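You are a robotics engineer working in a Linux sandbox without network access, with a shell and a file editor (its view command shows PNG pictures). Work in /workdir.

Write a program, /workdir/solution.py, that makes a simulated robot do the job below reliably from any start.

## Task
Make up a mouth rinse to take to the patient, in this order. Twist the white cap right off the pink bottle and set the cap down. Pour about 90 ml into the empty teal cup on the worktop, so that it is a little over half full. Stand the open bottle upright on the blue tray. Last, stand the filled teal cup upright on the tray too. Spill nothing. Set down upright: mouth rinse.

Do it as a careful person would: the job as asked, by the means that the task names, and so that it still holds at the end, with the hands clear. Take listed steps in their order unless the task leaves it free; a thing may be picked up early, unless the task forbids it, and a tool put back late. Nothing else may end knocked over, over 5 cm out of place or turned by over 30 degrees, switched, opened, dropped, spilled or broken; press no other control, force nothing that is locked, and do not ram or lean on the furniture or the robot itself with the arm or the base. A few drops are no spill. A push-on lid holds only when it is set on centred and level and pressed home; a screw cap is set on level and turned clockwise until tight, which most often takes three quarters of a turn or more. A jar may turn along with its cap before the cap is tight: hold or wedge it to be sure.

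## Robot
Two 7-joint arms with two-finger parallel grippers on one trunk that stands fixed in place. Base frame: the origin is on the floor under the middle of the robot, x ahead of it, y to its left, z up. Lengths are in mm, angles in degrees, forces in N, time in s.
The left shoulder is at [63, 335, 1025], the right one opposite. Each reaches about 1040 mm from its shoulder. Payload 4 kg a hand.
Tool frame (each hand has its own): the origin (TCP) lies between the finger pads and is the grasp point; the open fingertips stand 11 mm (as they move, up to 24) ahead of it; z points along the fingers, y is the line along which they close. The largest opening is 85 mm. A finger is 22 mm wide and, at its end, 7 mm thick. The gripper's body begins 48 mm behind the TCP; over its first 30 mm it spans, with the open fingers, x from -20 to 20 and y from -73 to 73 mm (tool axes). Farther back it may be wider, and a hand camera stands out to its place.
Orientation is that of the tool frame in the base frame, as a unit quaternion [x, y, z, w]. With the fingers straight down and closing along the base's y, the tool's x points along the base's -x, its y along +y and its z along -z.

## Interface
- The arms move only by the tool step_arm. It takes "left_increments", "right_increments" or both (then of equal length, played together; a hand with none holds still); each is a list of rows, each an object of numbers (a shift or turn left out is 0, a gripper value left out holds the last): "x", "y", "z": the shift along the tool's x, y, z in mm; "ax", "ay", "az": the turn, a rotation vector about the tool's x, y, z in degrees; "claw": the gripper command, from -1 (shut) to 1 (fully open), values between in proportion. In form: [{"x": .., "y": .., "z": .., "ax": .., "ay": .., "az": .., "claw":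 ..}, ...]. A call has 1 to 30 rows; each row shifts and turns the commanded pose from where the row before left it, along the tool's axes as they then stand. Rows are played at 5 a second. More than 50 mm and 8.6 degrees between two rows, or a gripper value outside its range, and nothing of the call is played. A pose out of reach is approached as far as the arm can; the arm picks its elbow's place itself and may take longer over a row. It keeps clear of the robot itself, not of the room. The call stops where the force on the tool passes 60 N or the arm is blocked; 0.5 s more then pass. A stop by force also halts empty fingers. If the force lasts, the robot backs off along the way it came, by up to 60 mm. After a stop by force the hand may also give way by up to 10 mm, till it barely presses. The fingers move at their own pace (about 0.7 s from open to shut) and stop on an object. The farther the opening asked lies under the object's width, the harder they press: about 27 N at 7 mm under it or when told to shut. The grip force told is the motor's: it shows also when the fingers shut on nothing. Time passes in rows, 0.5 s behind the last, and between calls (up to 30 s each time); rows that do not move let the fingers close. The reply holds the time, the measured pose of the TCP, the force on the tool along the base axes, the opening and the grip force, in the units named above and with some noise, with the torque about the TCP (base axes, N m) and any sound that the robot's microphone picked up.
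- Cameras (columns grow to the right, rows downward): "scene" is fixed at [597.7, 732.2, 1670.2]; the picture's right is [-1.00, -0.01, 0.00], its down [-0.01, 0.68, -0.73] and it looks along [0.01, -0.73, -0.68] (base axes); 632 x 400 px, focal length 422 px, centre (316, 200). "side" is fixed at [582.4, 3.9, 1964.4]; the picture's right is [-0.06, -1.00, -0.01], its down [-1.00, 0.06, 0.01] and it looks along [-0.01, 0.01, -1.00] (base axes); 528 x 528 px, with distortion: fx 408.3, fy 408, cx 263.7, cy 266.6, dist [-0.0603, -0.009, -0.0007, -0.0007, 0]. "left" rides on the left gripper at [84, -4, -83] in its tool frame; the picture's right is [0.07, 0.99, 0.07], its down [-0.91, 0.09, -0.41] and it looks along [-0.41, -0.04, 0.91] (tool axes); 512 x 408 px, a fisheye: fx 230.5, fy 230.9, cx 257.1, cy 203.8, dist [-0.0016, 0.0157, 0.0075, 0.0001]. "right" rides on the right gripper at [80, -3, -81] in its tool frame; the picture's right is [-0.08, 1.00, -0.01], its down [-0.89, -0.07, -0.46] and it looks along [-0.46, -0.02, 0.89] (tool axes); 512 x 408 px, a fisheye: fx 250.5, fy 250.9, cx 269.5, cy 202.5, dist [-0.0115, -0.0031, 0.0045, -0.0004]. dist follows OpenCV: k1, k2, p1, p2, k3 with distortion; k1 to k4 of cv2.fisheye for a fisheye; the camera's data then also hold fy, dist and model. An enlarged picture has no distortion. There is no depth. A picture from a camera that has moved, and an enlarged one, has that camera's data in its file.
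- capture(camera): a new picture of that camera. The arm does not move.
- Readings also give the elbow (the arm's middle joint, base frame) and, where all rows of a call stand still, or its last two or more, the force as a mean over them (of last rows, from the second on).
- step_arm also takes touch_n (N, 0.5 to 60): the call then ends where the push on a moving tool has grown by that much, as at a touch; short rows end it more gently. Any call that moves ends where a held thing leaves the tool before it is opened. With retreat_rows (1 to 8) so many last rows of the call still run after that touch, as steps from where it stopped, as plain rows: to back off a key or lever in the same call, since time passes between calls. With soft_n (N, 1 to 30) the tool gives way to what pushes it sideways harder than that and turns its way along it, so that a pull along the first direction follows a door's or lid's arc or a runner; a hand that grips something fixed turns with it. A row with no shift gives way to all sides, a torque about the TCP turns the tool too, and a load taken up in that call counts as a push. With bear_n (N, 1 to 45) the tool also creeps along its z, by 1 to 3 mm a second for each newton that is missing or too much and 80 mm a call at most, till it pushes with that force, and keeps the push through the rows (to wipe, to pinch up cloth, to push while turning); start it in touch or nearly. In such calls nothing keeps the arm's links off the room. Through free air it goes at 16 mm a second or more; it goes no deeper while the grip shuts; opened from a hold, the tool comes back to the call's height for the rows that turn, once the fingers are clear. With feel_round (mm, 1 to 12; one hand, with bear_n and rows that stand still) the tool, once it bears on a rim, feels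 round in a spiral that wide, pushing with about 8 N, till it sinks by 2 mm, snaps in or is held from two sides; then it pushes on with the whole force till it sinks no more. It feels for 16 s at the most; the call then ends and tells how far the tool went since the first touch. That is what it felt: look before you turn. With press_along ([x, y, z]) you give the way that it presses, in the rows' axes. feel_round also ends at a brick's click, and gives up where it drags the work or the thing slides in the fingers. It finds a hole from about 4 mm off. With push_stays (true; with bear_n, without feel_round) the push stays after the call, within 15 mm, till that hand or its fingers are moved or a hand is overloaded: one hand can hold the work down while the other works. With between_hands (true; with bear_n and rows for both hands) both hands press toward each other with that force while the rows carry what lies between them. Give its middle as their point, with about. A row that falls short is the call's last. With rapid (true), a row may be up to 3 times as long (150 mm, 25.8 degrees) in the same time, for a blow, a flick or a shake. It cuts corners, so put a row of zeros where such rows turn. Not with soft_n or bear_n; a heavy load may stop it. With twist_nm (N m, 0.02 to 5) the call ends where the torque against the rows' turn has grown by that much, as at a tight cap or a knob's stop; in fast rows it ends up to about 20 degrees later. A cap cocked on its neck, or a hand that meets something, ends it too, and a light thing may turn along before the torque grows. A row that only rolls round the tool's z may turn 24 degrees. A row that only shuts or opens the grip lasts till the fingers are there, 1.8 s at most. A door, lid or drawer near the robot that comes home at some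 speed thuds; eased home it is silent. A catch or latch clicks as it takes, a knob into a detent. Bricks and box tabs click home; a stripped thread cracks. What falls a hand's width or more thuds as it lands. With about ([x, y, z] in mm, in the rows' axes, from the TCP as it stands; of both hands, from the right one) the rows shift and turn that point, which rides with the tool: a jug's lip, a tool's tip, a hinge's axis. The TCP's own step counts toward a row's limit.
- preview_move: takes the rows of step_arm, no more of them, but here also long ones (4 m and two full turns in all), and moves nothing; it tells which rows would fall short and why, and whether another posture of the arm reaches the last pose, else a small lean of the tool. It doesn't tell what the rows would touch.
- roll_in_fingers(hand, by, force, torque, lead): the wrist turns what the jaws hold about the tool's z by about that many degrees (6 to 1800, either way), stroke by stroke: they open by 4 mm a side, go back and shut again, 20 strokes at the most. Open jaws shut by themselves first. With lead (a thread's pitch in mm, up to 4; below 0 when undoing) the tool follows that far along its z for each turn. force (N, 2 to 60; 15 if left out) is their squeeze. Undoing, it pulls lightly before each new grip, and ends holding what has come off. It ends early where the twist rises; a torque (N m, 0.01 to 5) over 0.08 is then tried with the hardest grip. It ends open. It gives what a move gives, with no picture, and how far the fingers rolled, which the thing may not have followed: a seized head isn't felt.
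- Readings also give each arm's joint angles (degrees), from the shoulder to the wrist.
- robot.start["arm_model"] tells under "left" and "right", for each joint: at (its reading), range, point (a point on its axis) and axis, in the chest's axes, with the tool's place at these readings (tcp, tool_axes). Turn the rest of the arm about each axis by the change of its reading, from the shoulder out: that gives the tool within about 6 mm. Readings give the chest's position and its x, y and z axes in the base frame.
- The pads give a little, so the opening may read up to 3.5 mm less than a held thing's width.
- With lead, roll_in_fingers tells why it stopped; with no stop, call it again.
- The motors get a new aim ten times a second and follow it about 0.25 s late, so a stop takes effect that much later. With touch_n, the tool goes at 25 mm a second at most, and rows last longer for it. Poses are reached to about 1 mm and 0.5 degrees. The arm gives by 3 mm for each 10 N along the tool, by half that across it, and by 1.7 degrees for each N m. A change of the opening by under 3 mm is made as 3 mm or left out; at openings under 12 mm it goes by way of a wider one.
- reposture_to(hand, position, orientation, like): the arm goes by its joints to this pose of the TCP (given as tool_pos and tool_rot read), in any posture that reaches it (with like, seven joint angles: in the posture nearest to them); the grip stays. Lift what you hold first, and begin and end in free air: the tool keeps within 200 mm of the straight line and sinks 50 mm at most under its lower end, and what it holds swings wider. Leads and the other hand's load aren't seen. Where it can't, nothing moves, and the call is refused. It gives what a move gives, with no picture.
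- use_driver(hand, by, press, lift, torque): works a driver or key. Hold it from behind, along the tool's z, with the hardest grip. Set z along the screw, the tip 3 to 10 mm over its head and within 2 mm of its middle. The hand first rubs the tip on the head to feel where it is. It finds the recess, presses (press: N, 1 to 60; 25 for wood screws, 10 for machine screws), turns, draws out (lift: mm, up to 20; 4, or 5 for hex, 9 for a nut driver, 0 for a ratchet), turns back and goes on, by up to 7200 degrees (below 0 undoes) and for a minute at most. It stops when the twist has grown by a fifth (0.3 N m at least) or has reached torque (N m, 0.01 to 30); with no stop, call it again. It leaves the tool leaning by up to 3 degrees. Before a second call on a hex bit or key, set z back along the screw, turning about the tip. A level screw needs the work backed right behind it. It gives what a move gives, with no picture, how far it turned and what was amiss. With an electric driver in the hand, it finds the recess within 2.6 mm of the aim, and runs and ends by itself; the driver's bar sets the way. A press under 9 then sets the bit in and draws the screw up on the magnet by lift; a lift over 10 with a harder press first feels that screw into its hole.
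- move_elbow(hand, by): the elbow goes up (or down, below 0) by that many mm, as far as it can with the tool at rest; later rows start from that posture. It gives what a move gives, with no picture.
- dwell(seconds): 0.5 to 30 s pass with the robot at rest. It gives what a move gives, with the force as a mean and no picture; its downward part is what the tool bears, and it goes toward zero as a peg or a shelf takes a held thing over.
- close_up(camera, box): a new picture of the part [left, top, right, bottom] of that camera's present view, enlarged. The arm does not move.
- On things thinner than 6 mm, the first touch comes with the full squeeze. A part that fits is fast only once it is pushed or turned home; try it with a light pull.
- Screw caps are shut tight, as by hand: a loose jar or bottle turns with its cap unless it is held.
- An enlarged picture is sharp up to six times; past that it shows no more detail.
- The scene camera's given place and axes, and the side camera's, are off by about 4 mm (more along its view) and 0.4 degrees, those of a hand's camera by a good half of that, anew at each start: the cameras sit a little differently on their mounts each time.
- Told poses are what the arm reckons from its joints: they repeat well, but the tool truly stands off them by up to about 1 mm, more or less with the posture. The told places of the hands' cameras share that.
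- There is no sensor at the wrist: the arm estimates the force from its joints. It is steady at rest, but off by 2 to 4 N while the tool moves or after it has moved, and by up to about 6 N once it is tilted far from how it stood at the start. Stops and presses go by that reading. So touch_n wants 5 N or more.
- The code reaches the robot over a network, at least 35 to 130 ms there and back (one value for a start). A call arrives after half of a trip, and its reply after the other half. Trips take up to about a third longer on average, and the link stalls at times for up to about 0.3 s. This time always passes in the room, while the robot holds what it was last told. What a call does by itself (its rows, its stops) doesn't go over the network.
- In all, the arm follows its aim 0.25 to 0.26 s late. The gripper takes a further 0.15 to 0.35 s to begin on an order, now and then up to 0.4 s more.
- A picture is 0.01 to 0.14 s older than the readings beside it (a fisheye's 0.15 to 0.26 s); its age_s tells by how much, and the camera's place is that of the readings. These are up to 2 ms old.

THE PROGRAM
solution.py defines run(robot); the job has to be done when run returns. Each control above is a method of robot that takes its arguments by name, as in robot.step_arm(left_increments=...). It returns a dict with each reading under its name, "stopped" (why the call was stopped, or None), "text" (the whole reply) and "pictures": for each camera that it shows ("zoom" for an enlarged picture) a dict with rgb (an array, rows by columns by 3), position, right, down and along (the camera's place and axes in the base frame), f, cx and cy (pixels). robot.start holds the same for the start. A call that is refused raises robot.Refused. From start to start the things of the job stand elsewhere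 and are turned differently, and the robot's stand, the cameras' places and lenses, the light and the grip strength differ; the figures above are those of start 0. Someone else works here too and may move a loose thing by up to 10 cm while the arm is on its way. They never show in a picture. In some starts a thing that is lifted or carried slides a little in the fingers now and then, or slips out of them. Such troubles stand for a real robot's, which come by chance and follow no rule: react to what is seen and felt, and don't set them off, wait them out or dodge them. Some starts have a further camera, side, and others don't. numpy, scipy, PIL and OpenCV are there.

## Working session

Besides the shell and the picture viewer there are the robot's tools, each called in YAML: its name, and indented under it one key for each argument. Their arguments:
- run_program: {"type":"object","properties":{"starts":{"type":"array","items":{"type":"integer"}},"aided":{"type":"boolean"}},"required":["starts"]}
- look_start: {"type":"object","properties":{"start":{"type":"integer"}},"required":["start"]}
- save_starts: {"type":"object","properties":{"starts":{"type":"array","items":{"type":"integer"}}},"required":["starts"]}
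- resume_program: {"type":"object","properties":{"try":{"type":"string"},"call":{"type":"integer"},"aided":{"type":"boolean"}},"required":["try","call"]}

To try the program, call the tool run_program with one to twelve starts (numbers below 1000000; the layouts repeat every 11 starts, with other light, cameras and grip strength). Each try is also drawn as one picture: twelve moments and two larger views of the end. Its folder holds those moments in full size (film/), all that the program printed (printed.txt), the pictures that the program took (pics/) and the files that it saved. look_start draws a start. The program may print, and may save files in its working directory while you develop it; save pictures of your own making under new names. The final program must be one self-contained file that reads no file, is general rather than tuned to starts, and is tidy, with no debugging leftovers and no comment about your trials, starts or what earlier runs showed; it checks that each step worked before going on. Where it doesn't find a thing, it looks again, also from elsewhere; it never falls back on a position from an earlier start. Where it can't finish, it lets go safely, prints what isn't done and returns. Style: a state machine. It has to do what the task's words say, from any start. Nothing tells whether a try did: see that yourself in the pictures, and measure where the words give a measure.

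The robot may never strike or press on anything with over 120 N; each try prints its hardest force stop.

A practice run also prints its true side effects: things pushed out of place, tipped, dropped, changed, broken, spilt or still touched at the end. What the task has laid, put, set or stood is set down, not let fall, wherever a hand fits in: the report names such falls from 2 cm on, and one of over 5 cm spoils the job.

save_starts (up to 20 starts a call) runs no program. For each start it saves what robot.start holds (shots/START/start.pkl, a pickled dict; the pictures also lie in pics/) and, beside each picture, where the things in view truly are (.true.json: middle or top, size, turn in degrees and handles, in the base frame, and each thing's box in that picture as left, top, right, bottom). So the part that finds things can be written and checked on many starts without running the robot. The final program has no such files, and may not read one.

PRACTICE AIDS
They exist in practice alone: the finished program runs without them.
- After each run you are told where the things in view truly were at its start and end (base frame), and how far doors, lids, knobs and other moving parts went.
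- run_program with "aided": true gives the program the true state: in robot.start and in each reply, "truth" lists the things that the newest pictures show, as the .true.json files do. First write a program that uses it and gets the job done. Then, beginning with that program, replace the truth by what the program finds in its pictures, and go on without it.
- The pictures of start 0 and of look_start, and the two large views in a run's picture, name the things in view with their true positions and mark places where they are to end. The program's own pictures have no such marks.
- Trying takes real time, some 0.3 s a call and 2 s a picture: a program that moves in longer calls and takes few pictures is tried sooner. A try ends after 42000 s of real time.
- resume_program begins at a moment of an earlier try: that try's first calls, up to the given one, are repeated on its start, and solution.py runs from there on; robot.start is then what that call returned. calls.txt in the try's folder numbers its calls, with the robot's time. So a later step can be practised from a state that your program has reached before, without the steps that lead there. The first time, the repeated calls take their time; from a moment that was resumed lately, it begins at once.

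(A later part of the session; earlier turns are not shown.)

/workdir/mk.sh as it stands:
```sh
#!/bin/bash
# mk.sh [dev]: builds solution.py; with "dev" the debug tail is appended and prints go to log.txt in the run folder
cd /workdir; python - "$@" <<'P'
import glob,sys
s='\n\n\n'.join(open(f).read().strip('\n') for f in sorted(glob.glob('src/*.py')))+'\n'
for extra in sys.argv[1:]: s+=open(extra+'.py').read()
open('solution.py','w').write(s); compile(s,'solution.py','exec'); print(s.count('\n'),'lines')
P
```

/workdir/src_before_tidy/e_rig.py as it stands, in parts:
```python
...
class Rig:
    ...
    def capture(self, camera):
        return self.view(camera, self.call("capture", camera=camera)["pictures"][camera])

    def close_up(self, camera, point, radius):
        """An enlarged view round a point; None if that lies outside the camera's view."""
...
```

```bash
cd /workdir; ls runs/050_start101/film runs/050_start101/pics | head -30; python - <<'E'
import glob,cv2,numpy as np
lev=[];end=[]
for d in sorted(glob.glob('runs/050_start*')):
    calls=[l.split()[3] for l in open(d+'/calls.txt') if l.split() and l.split()[0].isdigit() and len(l.split())>3]
    files=[f for f in sorted(glob.glob(d+'/pics/*.png')) if '/000_' not in f]
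    pics=[i for i,c in enumerate(calls) if c in('capture','close_up')]
    last=max(i for i,c in enumerate(calls) if c=='dwell')
    print(d,len(pics),len(files))
    for lst,f,size in ((lev,files[pics.index(last+1)],(360,360)),(end,sorted(glob.glob(d+'/film/*.png'))[11],(480,304))):
        im=cv2.resize(cv2.imread(f),size,interpolation=cv2.INTER_AREA); cv2.putText(im,d[-3:],(5,22),0,0.8,(0,255,255),2); lst.append(im)
cv2.imwrite('chk_level.png',np.vstack([np.hstack(lev[i:i+4]) for i in range(0,12,4)]))
cv2.imwrite('chk_end.png',np.vstack([np.hstack(end[i:i+3]) for i in range(0,12,3)]))
E
```

```text
runs/050_start101/film:
00_0s.png
01_15s.png
02_36s.png
03_50s.png
04_71s.png
05_112s.png
06_139s.png
07_166s.png
08_195s.png
09_225s.png
10_268s.png
11_302s.png

runs/050_start101/pics:
000_left.json
000_left.png
000_right.json
000_right.png
000_scene.json
000_scene.png
000_side.json
000_side.png
009_scene.json
009_scene.png
010_side.json
010_side.png
011_left.json
011_left.png
012_right.json
runs/050_start100 184 184
runs/050_start101 178 178
runs/050_start102 194 194
runs/050_start103 176 176
runs/050_start104 187 187
runs/050_start105 228 228
runs/050_start106 223 223
runs/050_start107 160 160
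runs/050_start108 201 201
runs/050_start109 185 185
runs/050_start110 203 203
runs/050_start111 177 177
```

View /workdir/chk_level.png

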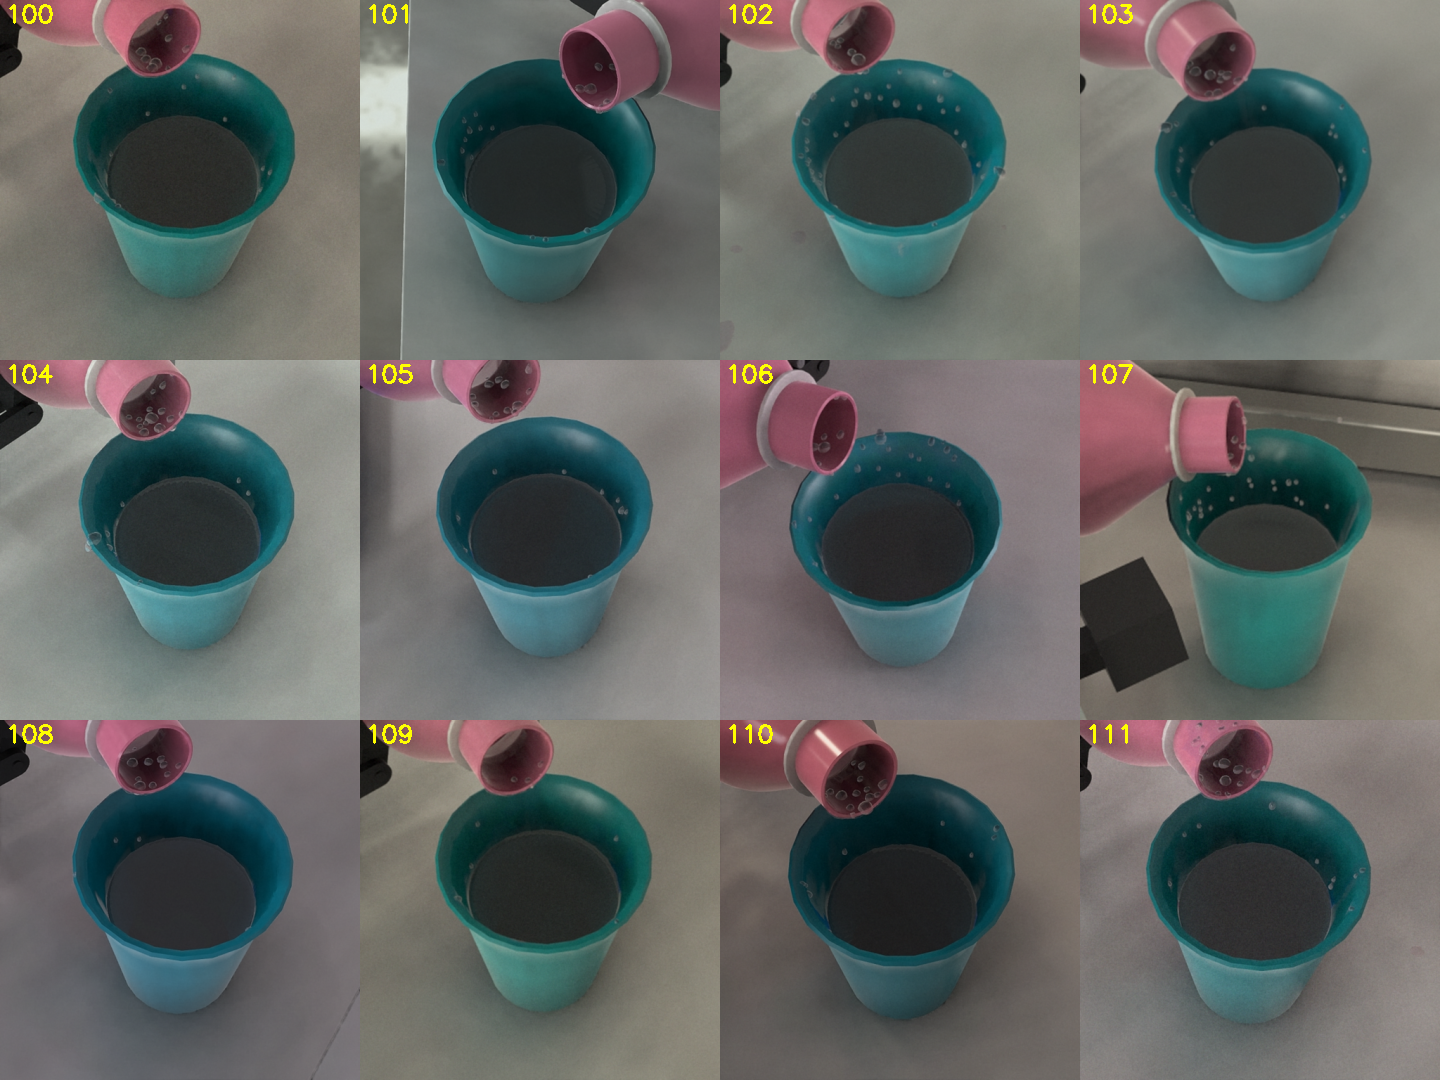

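View /workdir/chk_end.png

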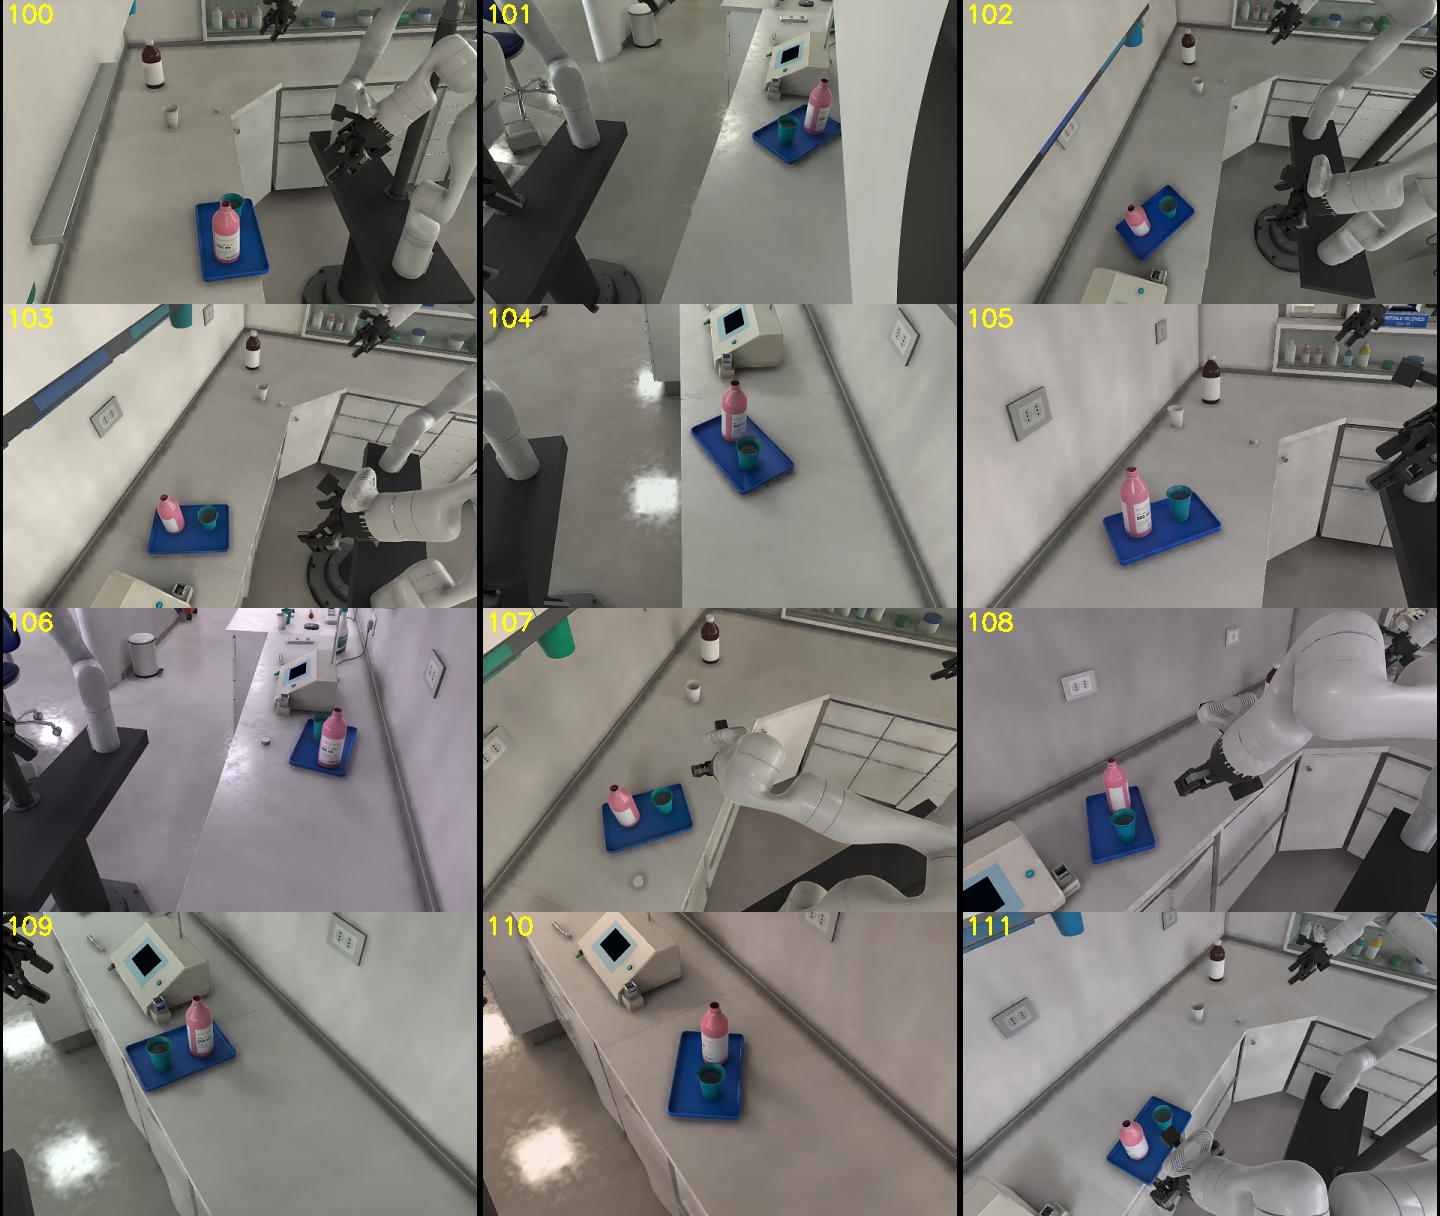

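```bash
cd /workdir && python - <<'E'
import cv2,numpy as np,glob
cv2.imwrite('chk_cap.png',np.vstack([cv2.imread(f'runs/050_start{s}/film.png')[600:] for s in (101,109)]))
E
cat runs/050*/printed.txt; md5sum solution.py
```

```text
Done, with 97 ml in the cup.
Done, with 89 ml in the cup.
Done, with 90 ml in the cup.
Done, with 94 ml in the cup.
Done, with 89 ml in the cup.
Done, with 96 ml in the cup.
Done, with 93 ml in the cup.
Done, with 86 ml in the cup.
Done, with 87 ml in the cup.
Done, with 92 ml in the cup.
Done, with 91 ml in the cup.
Done, with 98 ml in the cup.
9359311b95e45fe5f6d7e0f473eacb12  solution.py
```

View /workdir/chk_cap.png

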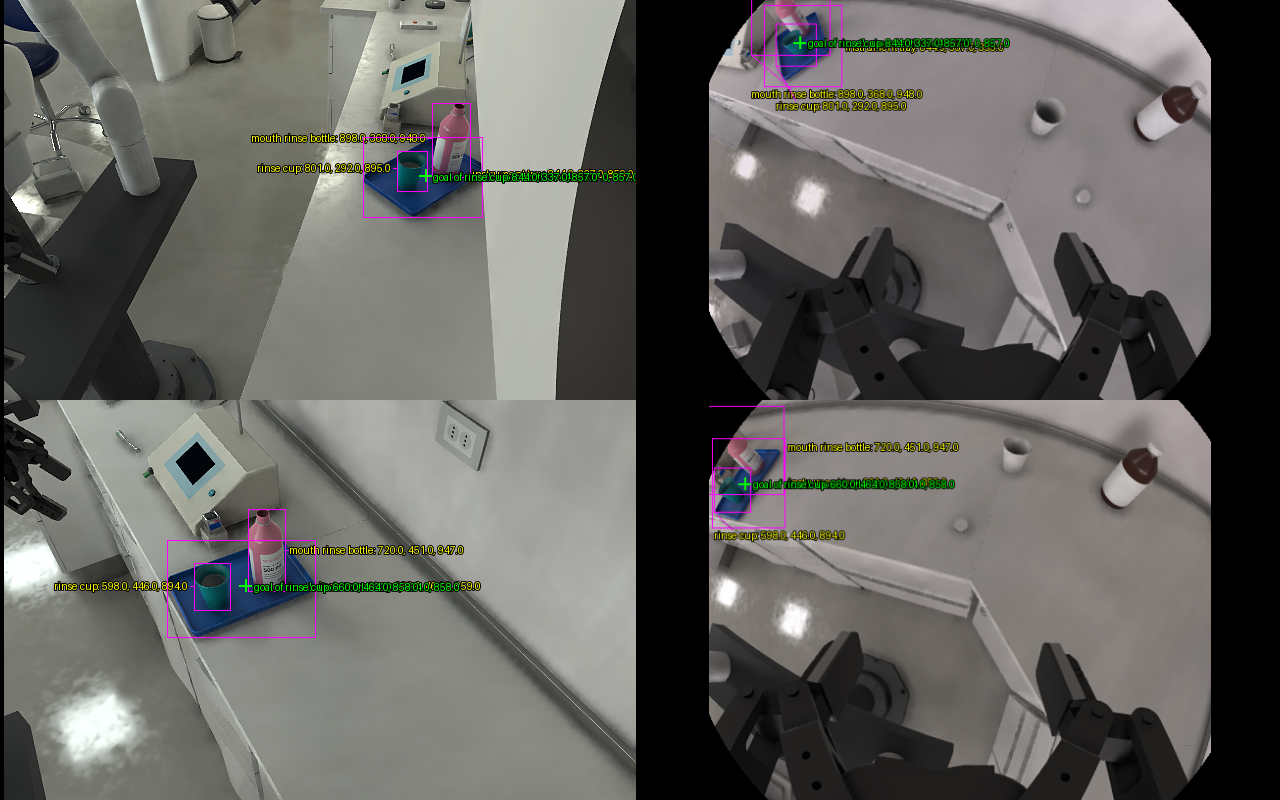

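```bash
cd /workdir; python -c "print([s%11 for s in (1001,2345,7779,15007,31420,64003,123459,250004,404049,555069,777017,900012)])"
```

```text
[0, 2, 2, 3, 4, 5, 6, 7, 8, 9, 10, 3]
```

run_program:
  starts: [1001,2345,7779,15007,31420,64003,123459,250004,404049,555069,777017,900012]

```text
start 1001: the program ran to its end; ended at 294 s after 359 calls; force stops 0; side effects: none; picture: runs/051_start1001/film.png
truly, at the start (base frame, mm): mouth rinse bottle middle [904.0, -62.0, 979.0], turned -151.0 degrees; rinse cup middle [768.0, -129.0, 924.0], turned -26.0 degrees; instrument tray middle [794.0, 177.0, 892.0], turned -131.0 degrees
truly, at the end (base frame, mm): mouth rinse bottle middle [846.0, 212.0, 983.0], turned -112.0 degrees; rinse cup middle [767.0, 121.0, 928.0], turned -14.0 degrees; instrument tray middle [794.0, 177.0, 892.0], turned -131.0 degrees; lid middle [601.0, -470.0, 891.0], turned 10.0 degrees
truly, parts that move: surgical motor test button slides from 0 (shut) to 3 (open) mm: -0 at the start, -0 to -0 on the way, -0 at the end; surgical motor power switch turns from -25 (shut) to 25 (open) degrees: -25 at the start, -25 to -25 on the way, -25 at the end; exam trolley top drawer slides from 0 (shut) to 318 (open) mm: 0 at the start, 0 to 0 on the way, 0 at the end; deep cabinet top drawer slides from 0 (shut) to 369 (open) mm: 0 at the start, 0 to 0 on the way, 0 at the end
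Done, with 89 ml in the cup.

start 2345: the program ran to its end; ended at 278 s after 309 calls; force stops 0; side effects: none; picture: runs/051_start2345/film.png
truly, at the start (base frame, mm): mouth rinse bottle middle [834.0, -225.0, 944.0], turned 22.0 degrees; rinse cup middle [603.0, -11.0, 891.0], turned -23.0 degrees; instrument tray middle [844.0, 337.0, 859.0], turned -133.0 degrees
truly, at the end (base frame, mm): mouth rinse bottle middle [897.0, 371.0, 948.0], turned 43.0 degrees; rinse cup middle [811.0, 282.0, 895.0], turned -34.0 degrees; instrument tray middle [844.0, 337.0, 859.0], turned -133.0 degrees
truly, parts that move: surgical motor test button slides from 0 (shut) to 3 (open) mm: -0 at the start, -0 to -0 on the way, -0 at the end; deep cabinet top drawer slides from 0 (shut) to 360 (open) mm: 0 at the start, 0 to 0 on the way, 0 at the end; exam trolley top drawer slides from 0 (shut) to 310 (open) mm: 0 at the start, 0 to 0 on the way, 0 at the end; exam trolley fourth drawer slides from 0 (shut) to 310 (open) mm: 0 at the start, 0 to 0 on the way, 0 at the end
Done, with 89 ml in the cup.

start 7779: the program ran to its end; ended at 349 s after 345 calls; force stops 0; side effects: rinse bottle/cap was dropped, not set down; picture: runs/051_start7779/film.png
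truly, at the start (base frame, mm): mouth rinse bottle middle [834.0, -225.0, 944.0], turned 22.0 degrees; rinse cup middle [603.0, -11.0, 891.0], turned -23.0 degrees; instrument tray middle [844.0, 337.0, 859.0], turned -133.0 degrees
truly, at the end (base frame, mm): mouth rinse bottle middle [895.0, 371.0, 948.0], turned 45.0 degrees; rinse cup middle [800.0, 292.0, 895.0], turned -24.0 degrees; instrument tray middle [844.0, 337.0, 859.0], turned -133.0 degrees
truly, parts that move: surgical motor test button slides from 0 (shut) to 3 (open) mm: -0 at the start, -0 to -0 on the way, -0 at the end; deep cabinet top drawer slides from 0 (shut) to 360 (open) mm: 0 at the start, 0 to 0 on the way, 0 at the end; exam trolley top drawer slides from 0 (shut) to 310 (open) mm: 0 at the start, 0 to 0 on the way, 0 at the end; exam trolley fourth drawer slides from 0 (shut) to 310 (open) mm: 0 at the start, 0 to 0 on the way, 0 at the end; exam trolley third drawer slides from 0 (shut) to 310 (open) mm: 0 at the start, 0 to 0 on the way, 0 at the end
LAY_CAP: the right hand was stopped: stopped in row 20 (right hand): the held thing left the tool; the commanded pose is now the measured one
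Done, with 88 ml in the cup.

start 15007: the program ran to its end; ended at 277 s after 324 calls; force stops 0; side effects: none; picture: runs/051_start15007/film.png
truly, at the start (base frame, mm): mouth rinse bottle middle [661.0, -2.0, 935.0], turned 46.0 degrees; rinse cup middle [743.0, -354.0, 882.0], turned 27.0 degrees; instrument tray middle [774.0, 350.0, 851.0], turned -126.0 degrees; lid middle [661.0, -2.0, 1023.0], turned 116.0 degrees
truly, at the end (base frame, mm): mouth rinse bottle middle [818.0, 391.0, 939.0], turned 106.0 degrees; rinse cup middle [725.0, 312.0, 886.0], turned 59.0 degrees; instrument tray middle [774.0, 350.0, 851.0], turned -126.0 degrees
truly, parts that move: surgical motor test button slides from 0 (shut) to 3 (open) mm: -0 at the start, -0 to -0 on the way, -0 at the end; exam trolley top drawer slides from 0 (shut) to 305 (open) mm: 0 at the start, 0 to 0 on the way, 0 at the end; deep cabinet top drawer slides from 0 (shut) to 354 (open) mm: 0 at the start, 0 to 0 on the way, 0 at the end; corner cupboard door turns from 0 (shut) to 92 (open) degrees: 0 at the start, 0 to 0 on the way, 0 at the end; exam trolley fourth drawer slides from 0 (shut) to 305 (open) mm: 0 at the start, 0 to 0 on the way, 0 at the end; exam trolley third drawer slides from 0 (shut) to 305 (open) mm: 0 at the start, 0 to 0 on the way, 0 at the end
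Done, with 95 ml in the cup.

start 31420: the program ran to its end; ended at 275 s after 298 calls; force stops 0; side effects: none; picture: runs/051_start31420/film.png
truly, at the start (base frame, mm): mouth rinse bottle middle [862.0, -215.0, 948.0], turned 83.0 degrees; rinse cup middle [752.0, -54.0, 895.0], turned 117.0 degrees; instrument tray middle [770.0, 378.0, 863.0], turned -156.0 degrees
truly, at the end (base frame, mm): mouth rinse bottle middle [831.0, 389.0, 952.0], turned 103.0 degrees; rinse cup middle [720.0, 339.0, 899.0], turned 147.0 degrees; instrument tray middle [770.0, 378.0, 863.0], turned -156.0 degrees
truly, parts that move: surgical motor test button slides from 0 (shut) to 3 (open) mm: -0 at the start, -0 to -0 on the way, -0 at the end; deep cabinet top drawer slides from 0 (shut) to 360 (open) mm: 0 at the start, 0 to 0 on the way, 0 at the end; exam trolley top drawer slides from 0 (shut) to 310 (open) mm: 0 at the start, 0 to 0 on the way, 0 at the end; exam trolley fourth drawer slides from 0 (shut) to 310 (open) mm: 0 at the start, 0 to 0 on the way, 0 at the end; exam trolley third drawer slides from 0 (shut) to 310 (open) mm: 0 at the start, 0 to 0 on the way, 0 at the end
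Done, with 88 ml in the cup.

start 64003: the program ran to its end; ended at 284 s after 305 calls; force stops 0; side effects: none; picture: runs/051_start64003/film.png
truly, at the start (base frame, mm): mouth rinse bottle middle [926.0, -125.0, 958.0], turned 10.0 degrees; rinse cup middle [646.0, -153.0, 904.0], turned 153.0 degrees; instrument tray middle [726.0, 196.0, 873.0], turned -66.0 degrees
truly, at the end (base frame, mm): mouth rinse bottle middle [713.0, 259.0, 962.0], turned 23.0 degrees; rinse cup middle [736.0, 133.0, 908.0], turned 142.0 degrees; instrument tray middle [726.0, 196.0, 873.0], turned -66.0 degrees; lid middle [599.0, -529.0, 872.0], turned 161.0 degrees
truly, parts that move: surgical motor test button slides from 0 (shut) to 3 (open) mm: -0 at the start, -0 to -0 on the way, -0 at the end; deep cabinet top drawer slides from 0 (shut) to 360 (open) mm: 0 at the start, 0 to 0 on the way, 0 at the end; exam trolley top drawer slides from 0 (shut) to 310 (open) mm: 0 at the start, 0 to 0 on the way, 0 at the end; exam trolley fourth drawer slides from 0 (shut) to 310 (open) mm: 0 at the start, 0 to 0 on the way, 0 at the end; wall cupboard right flap turns from 0 (shut) to 85 (open) degrees: 0 at the start, 0 to 0 on the way, 0 at the end
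Done, with 95 ml in the cup.

start 123459: the program ran to its end; ended at 365 s after 404 calls; force stops 0; side effects: none; picture: runs/051_start123459/film.png
truly, at the start (base frame, mm): mouth rinse bottle middle [972.0, -37.0, 947.0], turned -137.0 degrees; rinse cup middle [842.0, -40.0, 894.0], turned 106.0 degrees; instrument tray middle [829.0, 194.0, 862.0], turned -137.0 degrees
truly, at the end (base frame, mm): mouth rinse bottle middle [884.0, 225.0, 951.0], turned -112.0 degrees; rinse cup middle [795.0, 143.0, 898.0], turned 116.0 degrees; instrument tray middle [829.0, 194.0, 862.0], turned -137.0 degrees; lid middle [633.0, -381.0, 861.0], turned 97.0 degrees
truly, parts that move: surgical motor test button slides from 0 (shut) to 3 (open) mm: -0 at the start, -0 to -0 on the way, -0 at the end; deep cabinet top drawer slides from 0 (shut) to 360 (open) mm: 0 at the start, 0 to 0 on the way, 0 at the end; exam trolley top drawer slides from 0 (shut) to 310 (open) mm: 0 at the start, 0 to 0 on the way, 0 at the end
STAND_BOTTLE: the bottle has slipped
Letting go: the bottle has slipped
Done, with 91 ml in the cup.

start 250004: the program ran to its end; ended at 303 s after 352 calls; force stops 0; side effects: none; picture: runs/051_start250004/film.png
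truly, at the start (base frame, mm): mouth rinse bottle middle [897.0, -261.0, 931.0], turned -33.0 degrees; rinse cup middle [650.0, -203.0, 879.0], turned 170.0 degrees; instrument tray middle [854.0, 320.0, 848.0], turned 79.0 degrees
truly, at the end (base frame, mm): mouth rinse bottle middle [867.0, 237.0, 935.0], turned -12.0 degrees; rinse cup middle [846.0, 362.0, 882.0], turned -138.0 degrees; instrument tray middle [854.0, 320.0, 848.0], turned 79.0 degrees
truly, parts that move: surgical motor test button slides from 0 (shut) to 3 (open) mm: -0 at the start, -0 to -0 on the way, -0 at the end; surgical motor power switch turns from -25 (shut) to 25 (open) degrees: -25 at the start, -25 to -25 on the way, -25 at the end; deep cabinet top drawer slides from 0 (shut) to 351 (open) mm: 0 at the start, 0 to 0 on the way, 0 at the end; exam trolley top drawer slides from 0 (shut) to 302 (open) mm: 0 at the start, 0 to 0 on the way, 0 at the end; exam trolley fourth drawer slides from 0 (shut) to 302 (open) mm: 0 at the start, 0 to 0 on the way, 0 at the end; exam trolley third drawer slides from 0 (shut) to 302 (open) mm: 0 at the start, 0 to 0 on the way, 0 at the end
Done, with 86 ml in the cup.

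start 404049: the program ran to its end; ended at 301 s after 297 calls; force stops 0; side effects: none; picture: runs/051_start404049/film.png
truly, at the start (base frame, mm): mouth rinse bottle middle [716.0, 443.0, 978.0], turned 135.0 degrees; rinse cup middle [903.0, 519.0, 923.0], turned 157.0 degrees; instrument tray middle [550.0, 604.0, 891.0], turned -100.0 degrees; lid middle [716.0, 443.0, 1070.0], turned -145.0 degrees
truly, at the end (base frame, mm): mouth rinse bottle middle [579.0, 662.0, 982.0], turned 175.0 degrees; rinse cup middle [524.0, 545.0, 927.0], turned 136.0 degrees; instrument tray middle [550.0, 604.0, 891.0], turned -100.0 degrees; lid middle [390.0, 641.0, 890.0], turned 71.0 degrees
truly, parts that move: surgical motor test button slides from 0 (shut) to 3 (open) mm: -0 at the start, -0 to -0 on the way, -0 at the end; deep cabinet top drawer slides from 0 (shut) to 368 (open) mm: 0 at the start, 0 to 0 on the way, 0 at the end; exam trolley top drawer slides from 0 (shut) to 317 (open) mm: 0 at the start, 0 to 0 on the way, 0 at the end; exam trolley fourth drawer slides from 0 (shut) to 317 (open) mm: 0 at the start, 0 to 0 on the way, 0 at the end; exam trolley third drawer slides from 0 (shut) to 317 (open) mm: 0 at the start, 0 to 0 on the way, 0 at the end
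Done, with 88 ml in the cup.

start 555069: the program ran to its end; ended at 302 s after 307 calls; force stops 0; side effects: none; picture: runs/051_start555069/film.png
truly, at the start (base frame, mm): mouth rinse bottle middle [756.0, -7.0, 954.0], turned -51.0 degrees; rinse cup middle [743.0, -335.0, 900.0], turned 34.0 degrees; instrument tray middle [777.0, 394.0, 869.0], turned -26.0 degrees
truly, at the end (base frame, mm): mouth rinse bottle middle [839.0, 381.0, 958.0], turned -16.0 degrees; rinse cup middle [716.0, 408.0, 904.0], turned 83.0 degrees; instrument tray middle [777.0, 394.0, 869.0], turned -26.0 degrees; lid middle [629.0, -500.0, 868.0], turned 86.0 degrees
truly, parts that move: surgical motor test button slides from 0 (shut) to 3 (open) mm: -0 at the start, -0 to -0 on the way, -0 at the end; deep cabinet top drawer slides from 0 (shut) to 360 (open) mm: 0 at the start, 0 to 0 on the way, 0 at the end; exam trolley top drawer slides from 0 (shut) to 310 (open) mm: 0 at the start, 0 to 0 on the way, 0 at the end; exam trolley fourth drawer slides from 0 (shut) to 310 (open) mm: 0 at the start, 0 to 0 on the way, 0 at the end; exam trolley third drawer slides from 0 (shut) to 310 (open) mm: 0 at the start, 0 to 0 on the way, 0 at the end
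Done, with 92 ml in the cup.

start 777017: the program ran to its end; ended at 287 s after 321 calls; force stops 0; side effects: none; picture: runs/051_start777017/film.png
truly, at the start (base frame, mm): mouth rinse bottle middle [911.0, 14.0, 943.0], turned -70.0 degrees; rinse cup middle [727.0, -7.0, 890.0], turned -75.0 degrees; instrument tray middle [660.0, 464.0, 859.0], turned -180.0 degrees
truly, at the end (base frame, mm): mouth rinse bottle middle [719.0, 449.0, 947.0], turned 1.0 degrees; rinse cup middle [599.0, 445.0, 894.0], turned -45.0 degrees; instrument tray middle [660.0, 464.0, 859.0], turned -180.0 degrees
truly, parts that move: surgical motor test button slides from 0 (shut) to 3 (open) mm: -0 at the start, -0 to -0 on the way, -0 at the end; surgical motor power switch turns from -25 (shut) to 25 (open) degrees: -25 at the start, -25 to -25 on the way, -25 at the end; deep cabinet top drawer slides from 0 (shut) to 354 (open) mm: 0 at the start, 0 to 0 on the way, 0 at the end; exam trolley top drawer slides from 0 (shut) to 305 (open) mm: 0 at the start, 0 to 0 on the way, 0 at the end; exam trolley fourth drawer slides from 0 (shut) to 305 (open) mm: 0 at the start, 0 to 0 on the way, 0 at the end; exam trolley third drawer slides from 0 (shut) to 305 (open) mm: 0 at the start, 0 to 0 on the way, 0 at the end
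Done, with 93 ml in the cup.

start 900012: the program ran to its end; ended at 291 s after 314 calls; force stops 0; side effects: none; picture: runs/051_start900012/film.png
truly, at the start (base frame, mm): mouth rinse bottle middle [661.0, -2.0, 935.0], turned 46.0 degrees; rinse cup middle [743.0, -354.0, 882.0], turned 27.0 degrees; instrument tray middle [774.0, 350.0, 851.0], turned -126.0 degrees; lid middle [661.0, -2.0, 1023.0], turned 116.0 degrees
truly, at the end (base frame, mm): mouth rinse bottle middle [823.0, 388.0, 939.0], turned 116.0 degrees; rinse cup middle [725.0, 311.0, 886.0], turned 60.0 degrees; instrument tray middle [774.0, 350.0, 851.0], turned -126.0 degrees
truly, parts that move: surgical motor test button slides from 0 (shut) to 3 (open) mm: -0 at the start, -0 to -0 on the way, -0 at the end; deep cabinet top drawer slides from 0 (shut) to 354 (open) mm: 0 at the start, 0 to 0 on the way, 0 at the end; exam trolley top drawer slides from 0 (shut) to 305 (open) mm: 0 at the start, 0 to 0 on the way, 0 at the end; corner cupboard door turns from 0 (shut) to 92 (open) degrees: 0 at the start, 0 to 0 on the way, 0 at the end
Done, with 94 ml in the cup.
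```

```bash
cd /workdir; md5sum solution.py; grep -n roll runs/051_start7779/calls.txt; awk '/roll_in/{f=1} f&&n++<48{printf "%s | ",$0}' runs/051_start7779/calls.txt; echo; cat res.py; ls exp
```

```text
9359311b95e45fe5f6d7e0f473eacb12  solution.py
69:69 99.6 s roll_in_fingers
69 99.6 s roll_in_fingers | 70 100.6 s step_arm | 71 101.5 s step_arm | 72 103.5 s step_arm | 73 108.7 s step_arm | 74 113.3 s step_arm | 75 115.3 s step_arm | 76 118.3 s step_arm | 77 121.6 s reposture_to | 78 122.5 s step_arm | 79 124.3 s step_arm | 80 127.7 s step_arm | 81 127.8 s capture | 82 131.4 s reposture_to | 83 134.9 s reposture_to | 84 135.8 s step_arm | 85 135.9 s capture | 86 136.1 s capture | 87 139.5 s reposture_to | 88 140.5 s step_arm | 89 142.5 s step_arm | 90 142.6 s capture | 91 144.4 s step_arm | 92 146.0 s step_arm | 93 147.5 s step_arm | 94 149.3 s step_arm | 95 150.9 s step_arm | 96 152.1 s step_arm | 97 154.3 s step_arm | 98 155.6 s step_arm | 99 157.2 s step_arm | 100 158.3 s step_arm | 101 160.1 s step_arm | 102 163.7 s step_arm | 103 165.9 s reposture_to | 104 168.1 s reposture_to | 105 169.0 s step_arm | 106 169.1 s close_up | 107 169.2 s close_up | 108 169.3 s close_up | 109 173.9 s step_arm | 110 177.4 s reposture_to | 111 180.8 s reposture_to | 112 181.8 s step_arm | 113 181.9 s capture | 114 184.3 s step_arm | 115 184.4 s capture | 116 186.7 s step_arm | 


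# ================= RESUME TAIL (./mk.sh dev res exp/xNN; the experiment sets RES=(run,call) and main(job,robot)) =================
def run(robot):
    import sys; sys.path.insert(0,'/workdir'); import replay, io, contextlib
    with contextlib.redirect_stdout(io.StringIO()): old,ns=replay.replay(*RES)
    for o in (old,old.rig,old.scene,old.planner,*old.scene.things,*old.rig.arms.values()): o.__class__=globals()[type(o).__name__]
    robot.start=old.rig.robot.start; old.rig.robot=robot
    for k,v in Job(robot).__dict__.items(): old.__dict__.setdefault(k,v)
    for k,v in Scene().__dict__.items(): old.scene.__dict__.setdefault(k,v)
    _J.clear(); _REC.clear(); _J['j']=old; _J['n']=RES[1]
    try: main(old,robot)
    except Exception: print(traceback.format_exc())
    pickle.dump((robot.start,_REC),open('replies.pkl','wb'))
base.py
cupbase.py
e1.py
e10.py
e11.py
e12.py
e2.py
e3.py
e4.py
e5.py
e6.py
e7.py
e8.py
e9.py
miss.py
reach.py
tcap.py
x1.py
x2.py
x3.py
x4.py
x5.py
x6.py
x7.py
```

View /workdir/runs/051_start7779/film.png

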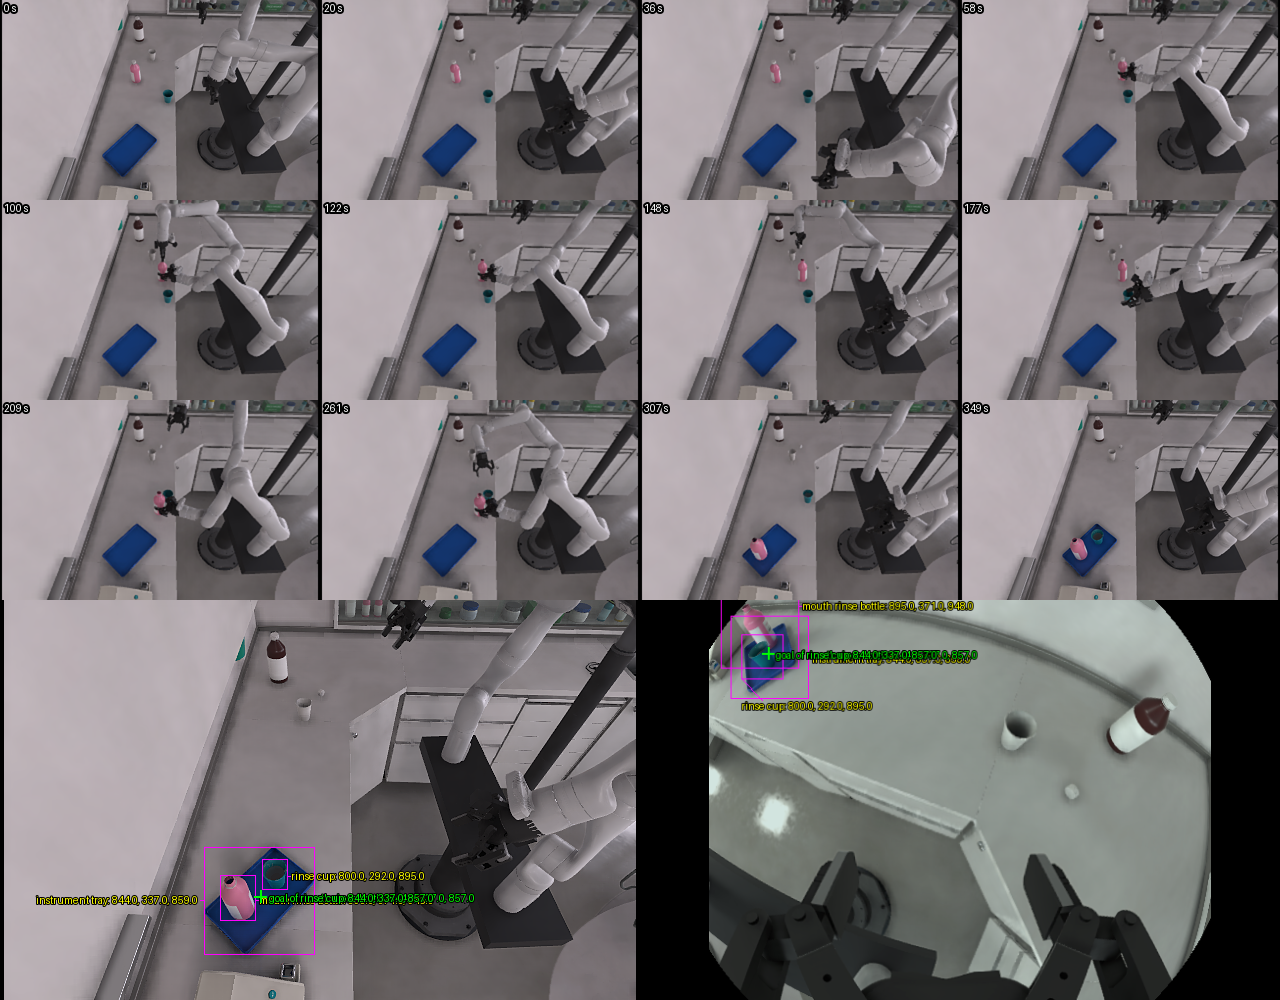

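```bash
cd /workdir && cp solution.py clean_9359311b.py && cat exp/x7.py | head -40; cat > solution.py <<'E'
import numpy as np
from scipy.spatial.transform import Rotation
def show(tag,r,last):
    R=Rotation.from_quat(last['right_tool_rot']).as_matrix(); p=np.array(last['right_tool_pos'])
    lid=[t for t in r.get('truth') or [] if t['name']=='lid']
    print(tag,last['time_s'],p,'w',last['right_width'],last['right_grip_force'],last['right_joint angles'][-1],[((np.array(t['centre'])-p)@R).round(1).tolist()+[t.get('tilt'),t.get('size'),t.get('foot_top_z')] for t in lid])
def run(robot):
    s=robot.start; show('start',robot.capture(camera='right'),s)
    robot.close_up(camera='right',box=[200,230,340,370])
    robot.capture(camera='left')
    for i in range(6):
        s=robot.step_arm(right_increments=[{}]*5); show(s['stopped'],robot.capture(camera='right'),s)
E
```

```text
RES=('039_start16',72)
def main(job,robot):
    job.cap_hand=None; job.first_grip=job.hold.grip
    job.let_go()
    state=job.fetch_cap(); print(state); print(job.lay_cap())
```

resume_program:
  try: "051_start7779"
  call: 73
  aided: true

```text
start 7779: the program ran to its end; ended at 119 s after 15 calls; force stops 0; side effects: rinse bottle is still touched; rinse bottle/cap is still touched; picture: runs/052_start7779/film.png
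truly, at the start (base frame, mm): mouth rinse bottle middle [834.0, -225.0, 944.0], turned 22.0 degrees; rinse cup middle [603.0, -11.0, 891.0], turned -23.0 degrees; instrument tray middle [844.0, 337.0, 859.0], turned -133.0 degrees
truly, at the end (base frame, mm): mouth rinse bottle middle [631.0, -232.0, 944.0], turned 3.0 degrees; rinse cup middle [603.0, -11.0, 891.0], turned -23.0 degrees; instrument tray middle [844.0, 337.0, 859.0], turned -133.0 degrees; lid middle [630.0, -230.0, 1068.0], turned -172.0 degrees; rinse cup middle [707.0, -486.0, 891.0], turned -95.0 degrees; deep cabinet top drawer middle [679.0, -187.0, 576.0], slid to 0.0 (shut 0.0, open 360.0)
truly, parts that move: surgical motor test button slides from 0 (shut) to 3 (open) mm: -0 at the start, -0 to -0 on the way, -0 at the end; deep cabinet top drawer slides from 0 (shut) to 360 (open) mm: 0 at the start, 0 to 0 on the way, 0 at the end
start 108.7 [ 629.1 -230.2 1085.7] w 30.4 51.7 -0.1 [[1.0, -0.0, 17.7, 1, [31.0, 31.0, 16.0], [1060.0, 1076.0]]]
None 110.5 [ 629.2 -230.3 1085.6] w 30.4 51.3 0.0 [[0.9, -0.1, 17.6, 1, [31.0, 31.0, 16.0], [1060.0, 1076.0]]]
None 112.2 [ 629.2 -230.3 1085.5] w 30.4 51.5 0.0 [[0.9, -0.1, 17.5, 1, [31.0, 31.0, 16.0], [1060.0, 1076.0]]]
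None 113.9 [ 629.2 -230.3 1085.5] w 30.4 51.5 0.0 [[0.9, -0.1, 17.5, 1, [31.0, 31.0, 16.0], [1060.0, 1076.0]]]
None 115.5 [ 629.2 -230.3 1085.6] w 30.4 51.7 0.0 [[0.9, -0.1, 17.6, 1, [31.0, 31.0, 16.0], [1060.0, 1076.0]]]
None 117.2 [ 629.2 -230.3 1085.5] w 30.4 51.5 0.0 [[0.9, -0.1, 17.5, 1, [31.0, 31.0, 16.0], [1060.0, 1076.0]]]
None 118.9 [ 629.2 -230.3 1085.5] w 30.4 51.9 0.0 [[0.9, -0.1, 17.5, 1, [31.0, 31.0, 16.0], [1060.0, 1076.0]]]
```

```bash
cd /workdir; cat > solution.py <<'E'
import numpy as np
from scipy.spatial.transform import Rotation
def show(tag,r,last):
    R=Rotation.from_quat(last['right_tool_rot']).as_matrix(); p=np.array(last['right_tool_pos'])
    lid=[t for t in r.get('truth') or [] if t['name']=='lid']
    print(tag,last['time_s'],p,'w',last['right_width'],last['right_grip_force'],[((np.array(t['centre'])-p)@R).round(1).tolist()+[t.get('tilt')] for t in lid])
def go(robot,s,d,n):
    v=np.array(d)@Rotation.from_quat(s['right_tool_rot']).as_matrix()
    return robot.step_arm(right_increments=[dict(zip('xyz',map(float,v)))]*n)
def run(robot):
    s=robot.start
    for d in [(-3.7,-24,0)]*8+[(0,0,-24)]*4:
        s=go(robot,s,d,2); show(s['stopped'],robot.capture(camera='right'),s)
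        if s['stopped']: break
E
```

```text
(no output)
```

resume_program:
  try: "051_start7779"
  call: 73
  aided: true

```text
start 7779: the program ran to its end; ended at 122 s after 24 calls; force stops 0; side effects: rinse bottle is still touched; rinse bottle/cap is still touched; picture: runs/053_start7779/film.png
truly, at the start (base frame, mm): mouth rinse bottle middle [834.0, -225.0, 944.0], turned 22.0 degrees; rinse cup middle [603.0, -11.0, 891.0], turned -23.0 degrees; instrument tray middle [844.0, 337.0, 859.0], turned -133.0 degrees
truly, at the end (base frame, mm): mouth rinse bottle middle [631.0, -232.0, 944.0], turned 3.0 degrees; rinse cup middle [603.0, -11.0, 891.0], turned -23.0 degrees; instrument tray middle [844.0, 337.0, 859.0], turned -133.0 degrees; lid middle [570.0, -614.0, 874.0], turned -175.0 degrees; rinse cup middle [707.0, -486.0, 891.0], turned -95.0 degrees; hypochlorite bottle middle [829.0, -793.0, 963.0], turned -120.0 degrees; deep cabinet top drawer middle [679.0, -187.0, 576.0], slid to 0.0 (shut 0.0, open 360.0)
truly, parts that move: deep cabinet top drawer slides from 0 (shut) to 360 (open) mm: 0 at the start, 0 to 0 on the way, 0 at the end
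None 109.7 [ 622.2 -277.5 1086.6] w 30.7 53.7 [[-0.3, 0.5, 19.6, 1]]
None 110.8 [ 614.4 -325.2 1086.1] w 30.7 53.4 [[0.5, 0.9, 20.1, 1]]
None 111.8 [ 606.6 -374.  1085.6] w 30.7 53.6 [[0.5, 0.1, 19.6, 1]]
None 112.9 [ 599.9 -421.3 1085.6] w 30.7 53.1 [[0.2, -0.2, 19.6, 1]]
None 113.9 [ 591.7 -469.5 1085.5] w 30.7 53.6 [[0.3, 0.6, 19.5, 1]]
None 115.0 [ 585.2 -517.5 1086.4] w 30.7 53.4 [[-0.3, 0.5, 20.4, 1]]
None 116.1 [ 577.8 -565.1 1085.2] w 30.7 53.5 [[0.3, -0.0, 19.2, 1]]
None 117.2 [ 569.4 -613.  1085.8] w 30.7 53.6 [[0.6, 0.2, 19.8, 1]]
None 118.2 [ 569.8 -613.3 1037.7] w 30.4 51.9 [[0.3, -0.3, 19.7, 0]]
None 119.3 [ 569.8 -613.5  990.5] w 30.4 51.9 [[0.3, -0.5, 19.5, 0]]
None 120.3 [ 570.  -613.5  941.4] w 30.4 51.8 [[0.2, -0.5, 19.4, 0]]
None 121.4 [ 570.2 -613.6  893.9] w 30.4 51.9 [[-0.2, 0.4, 18.9, 0]]
```

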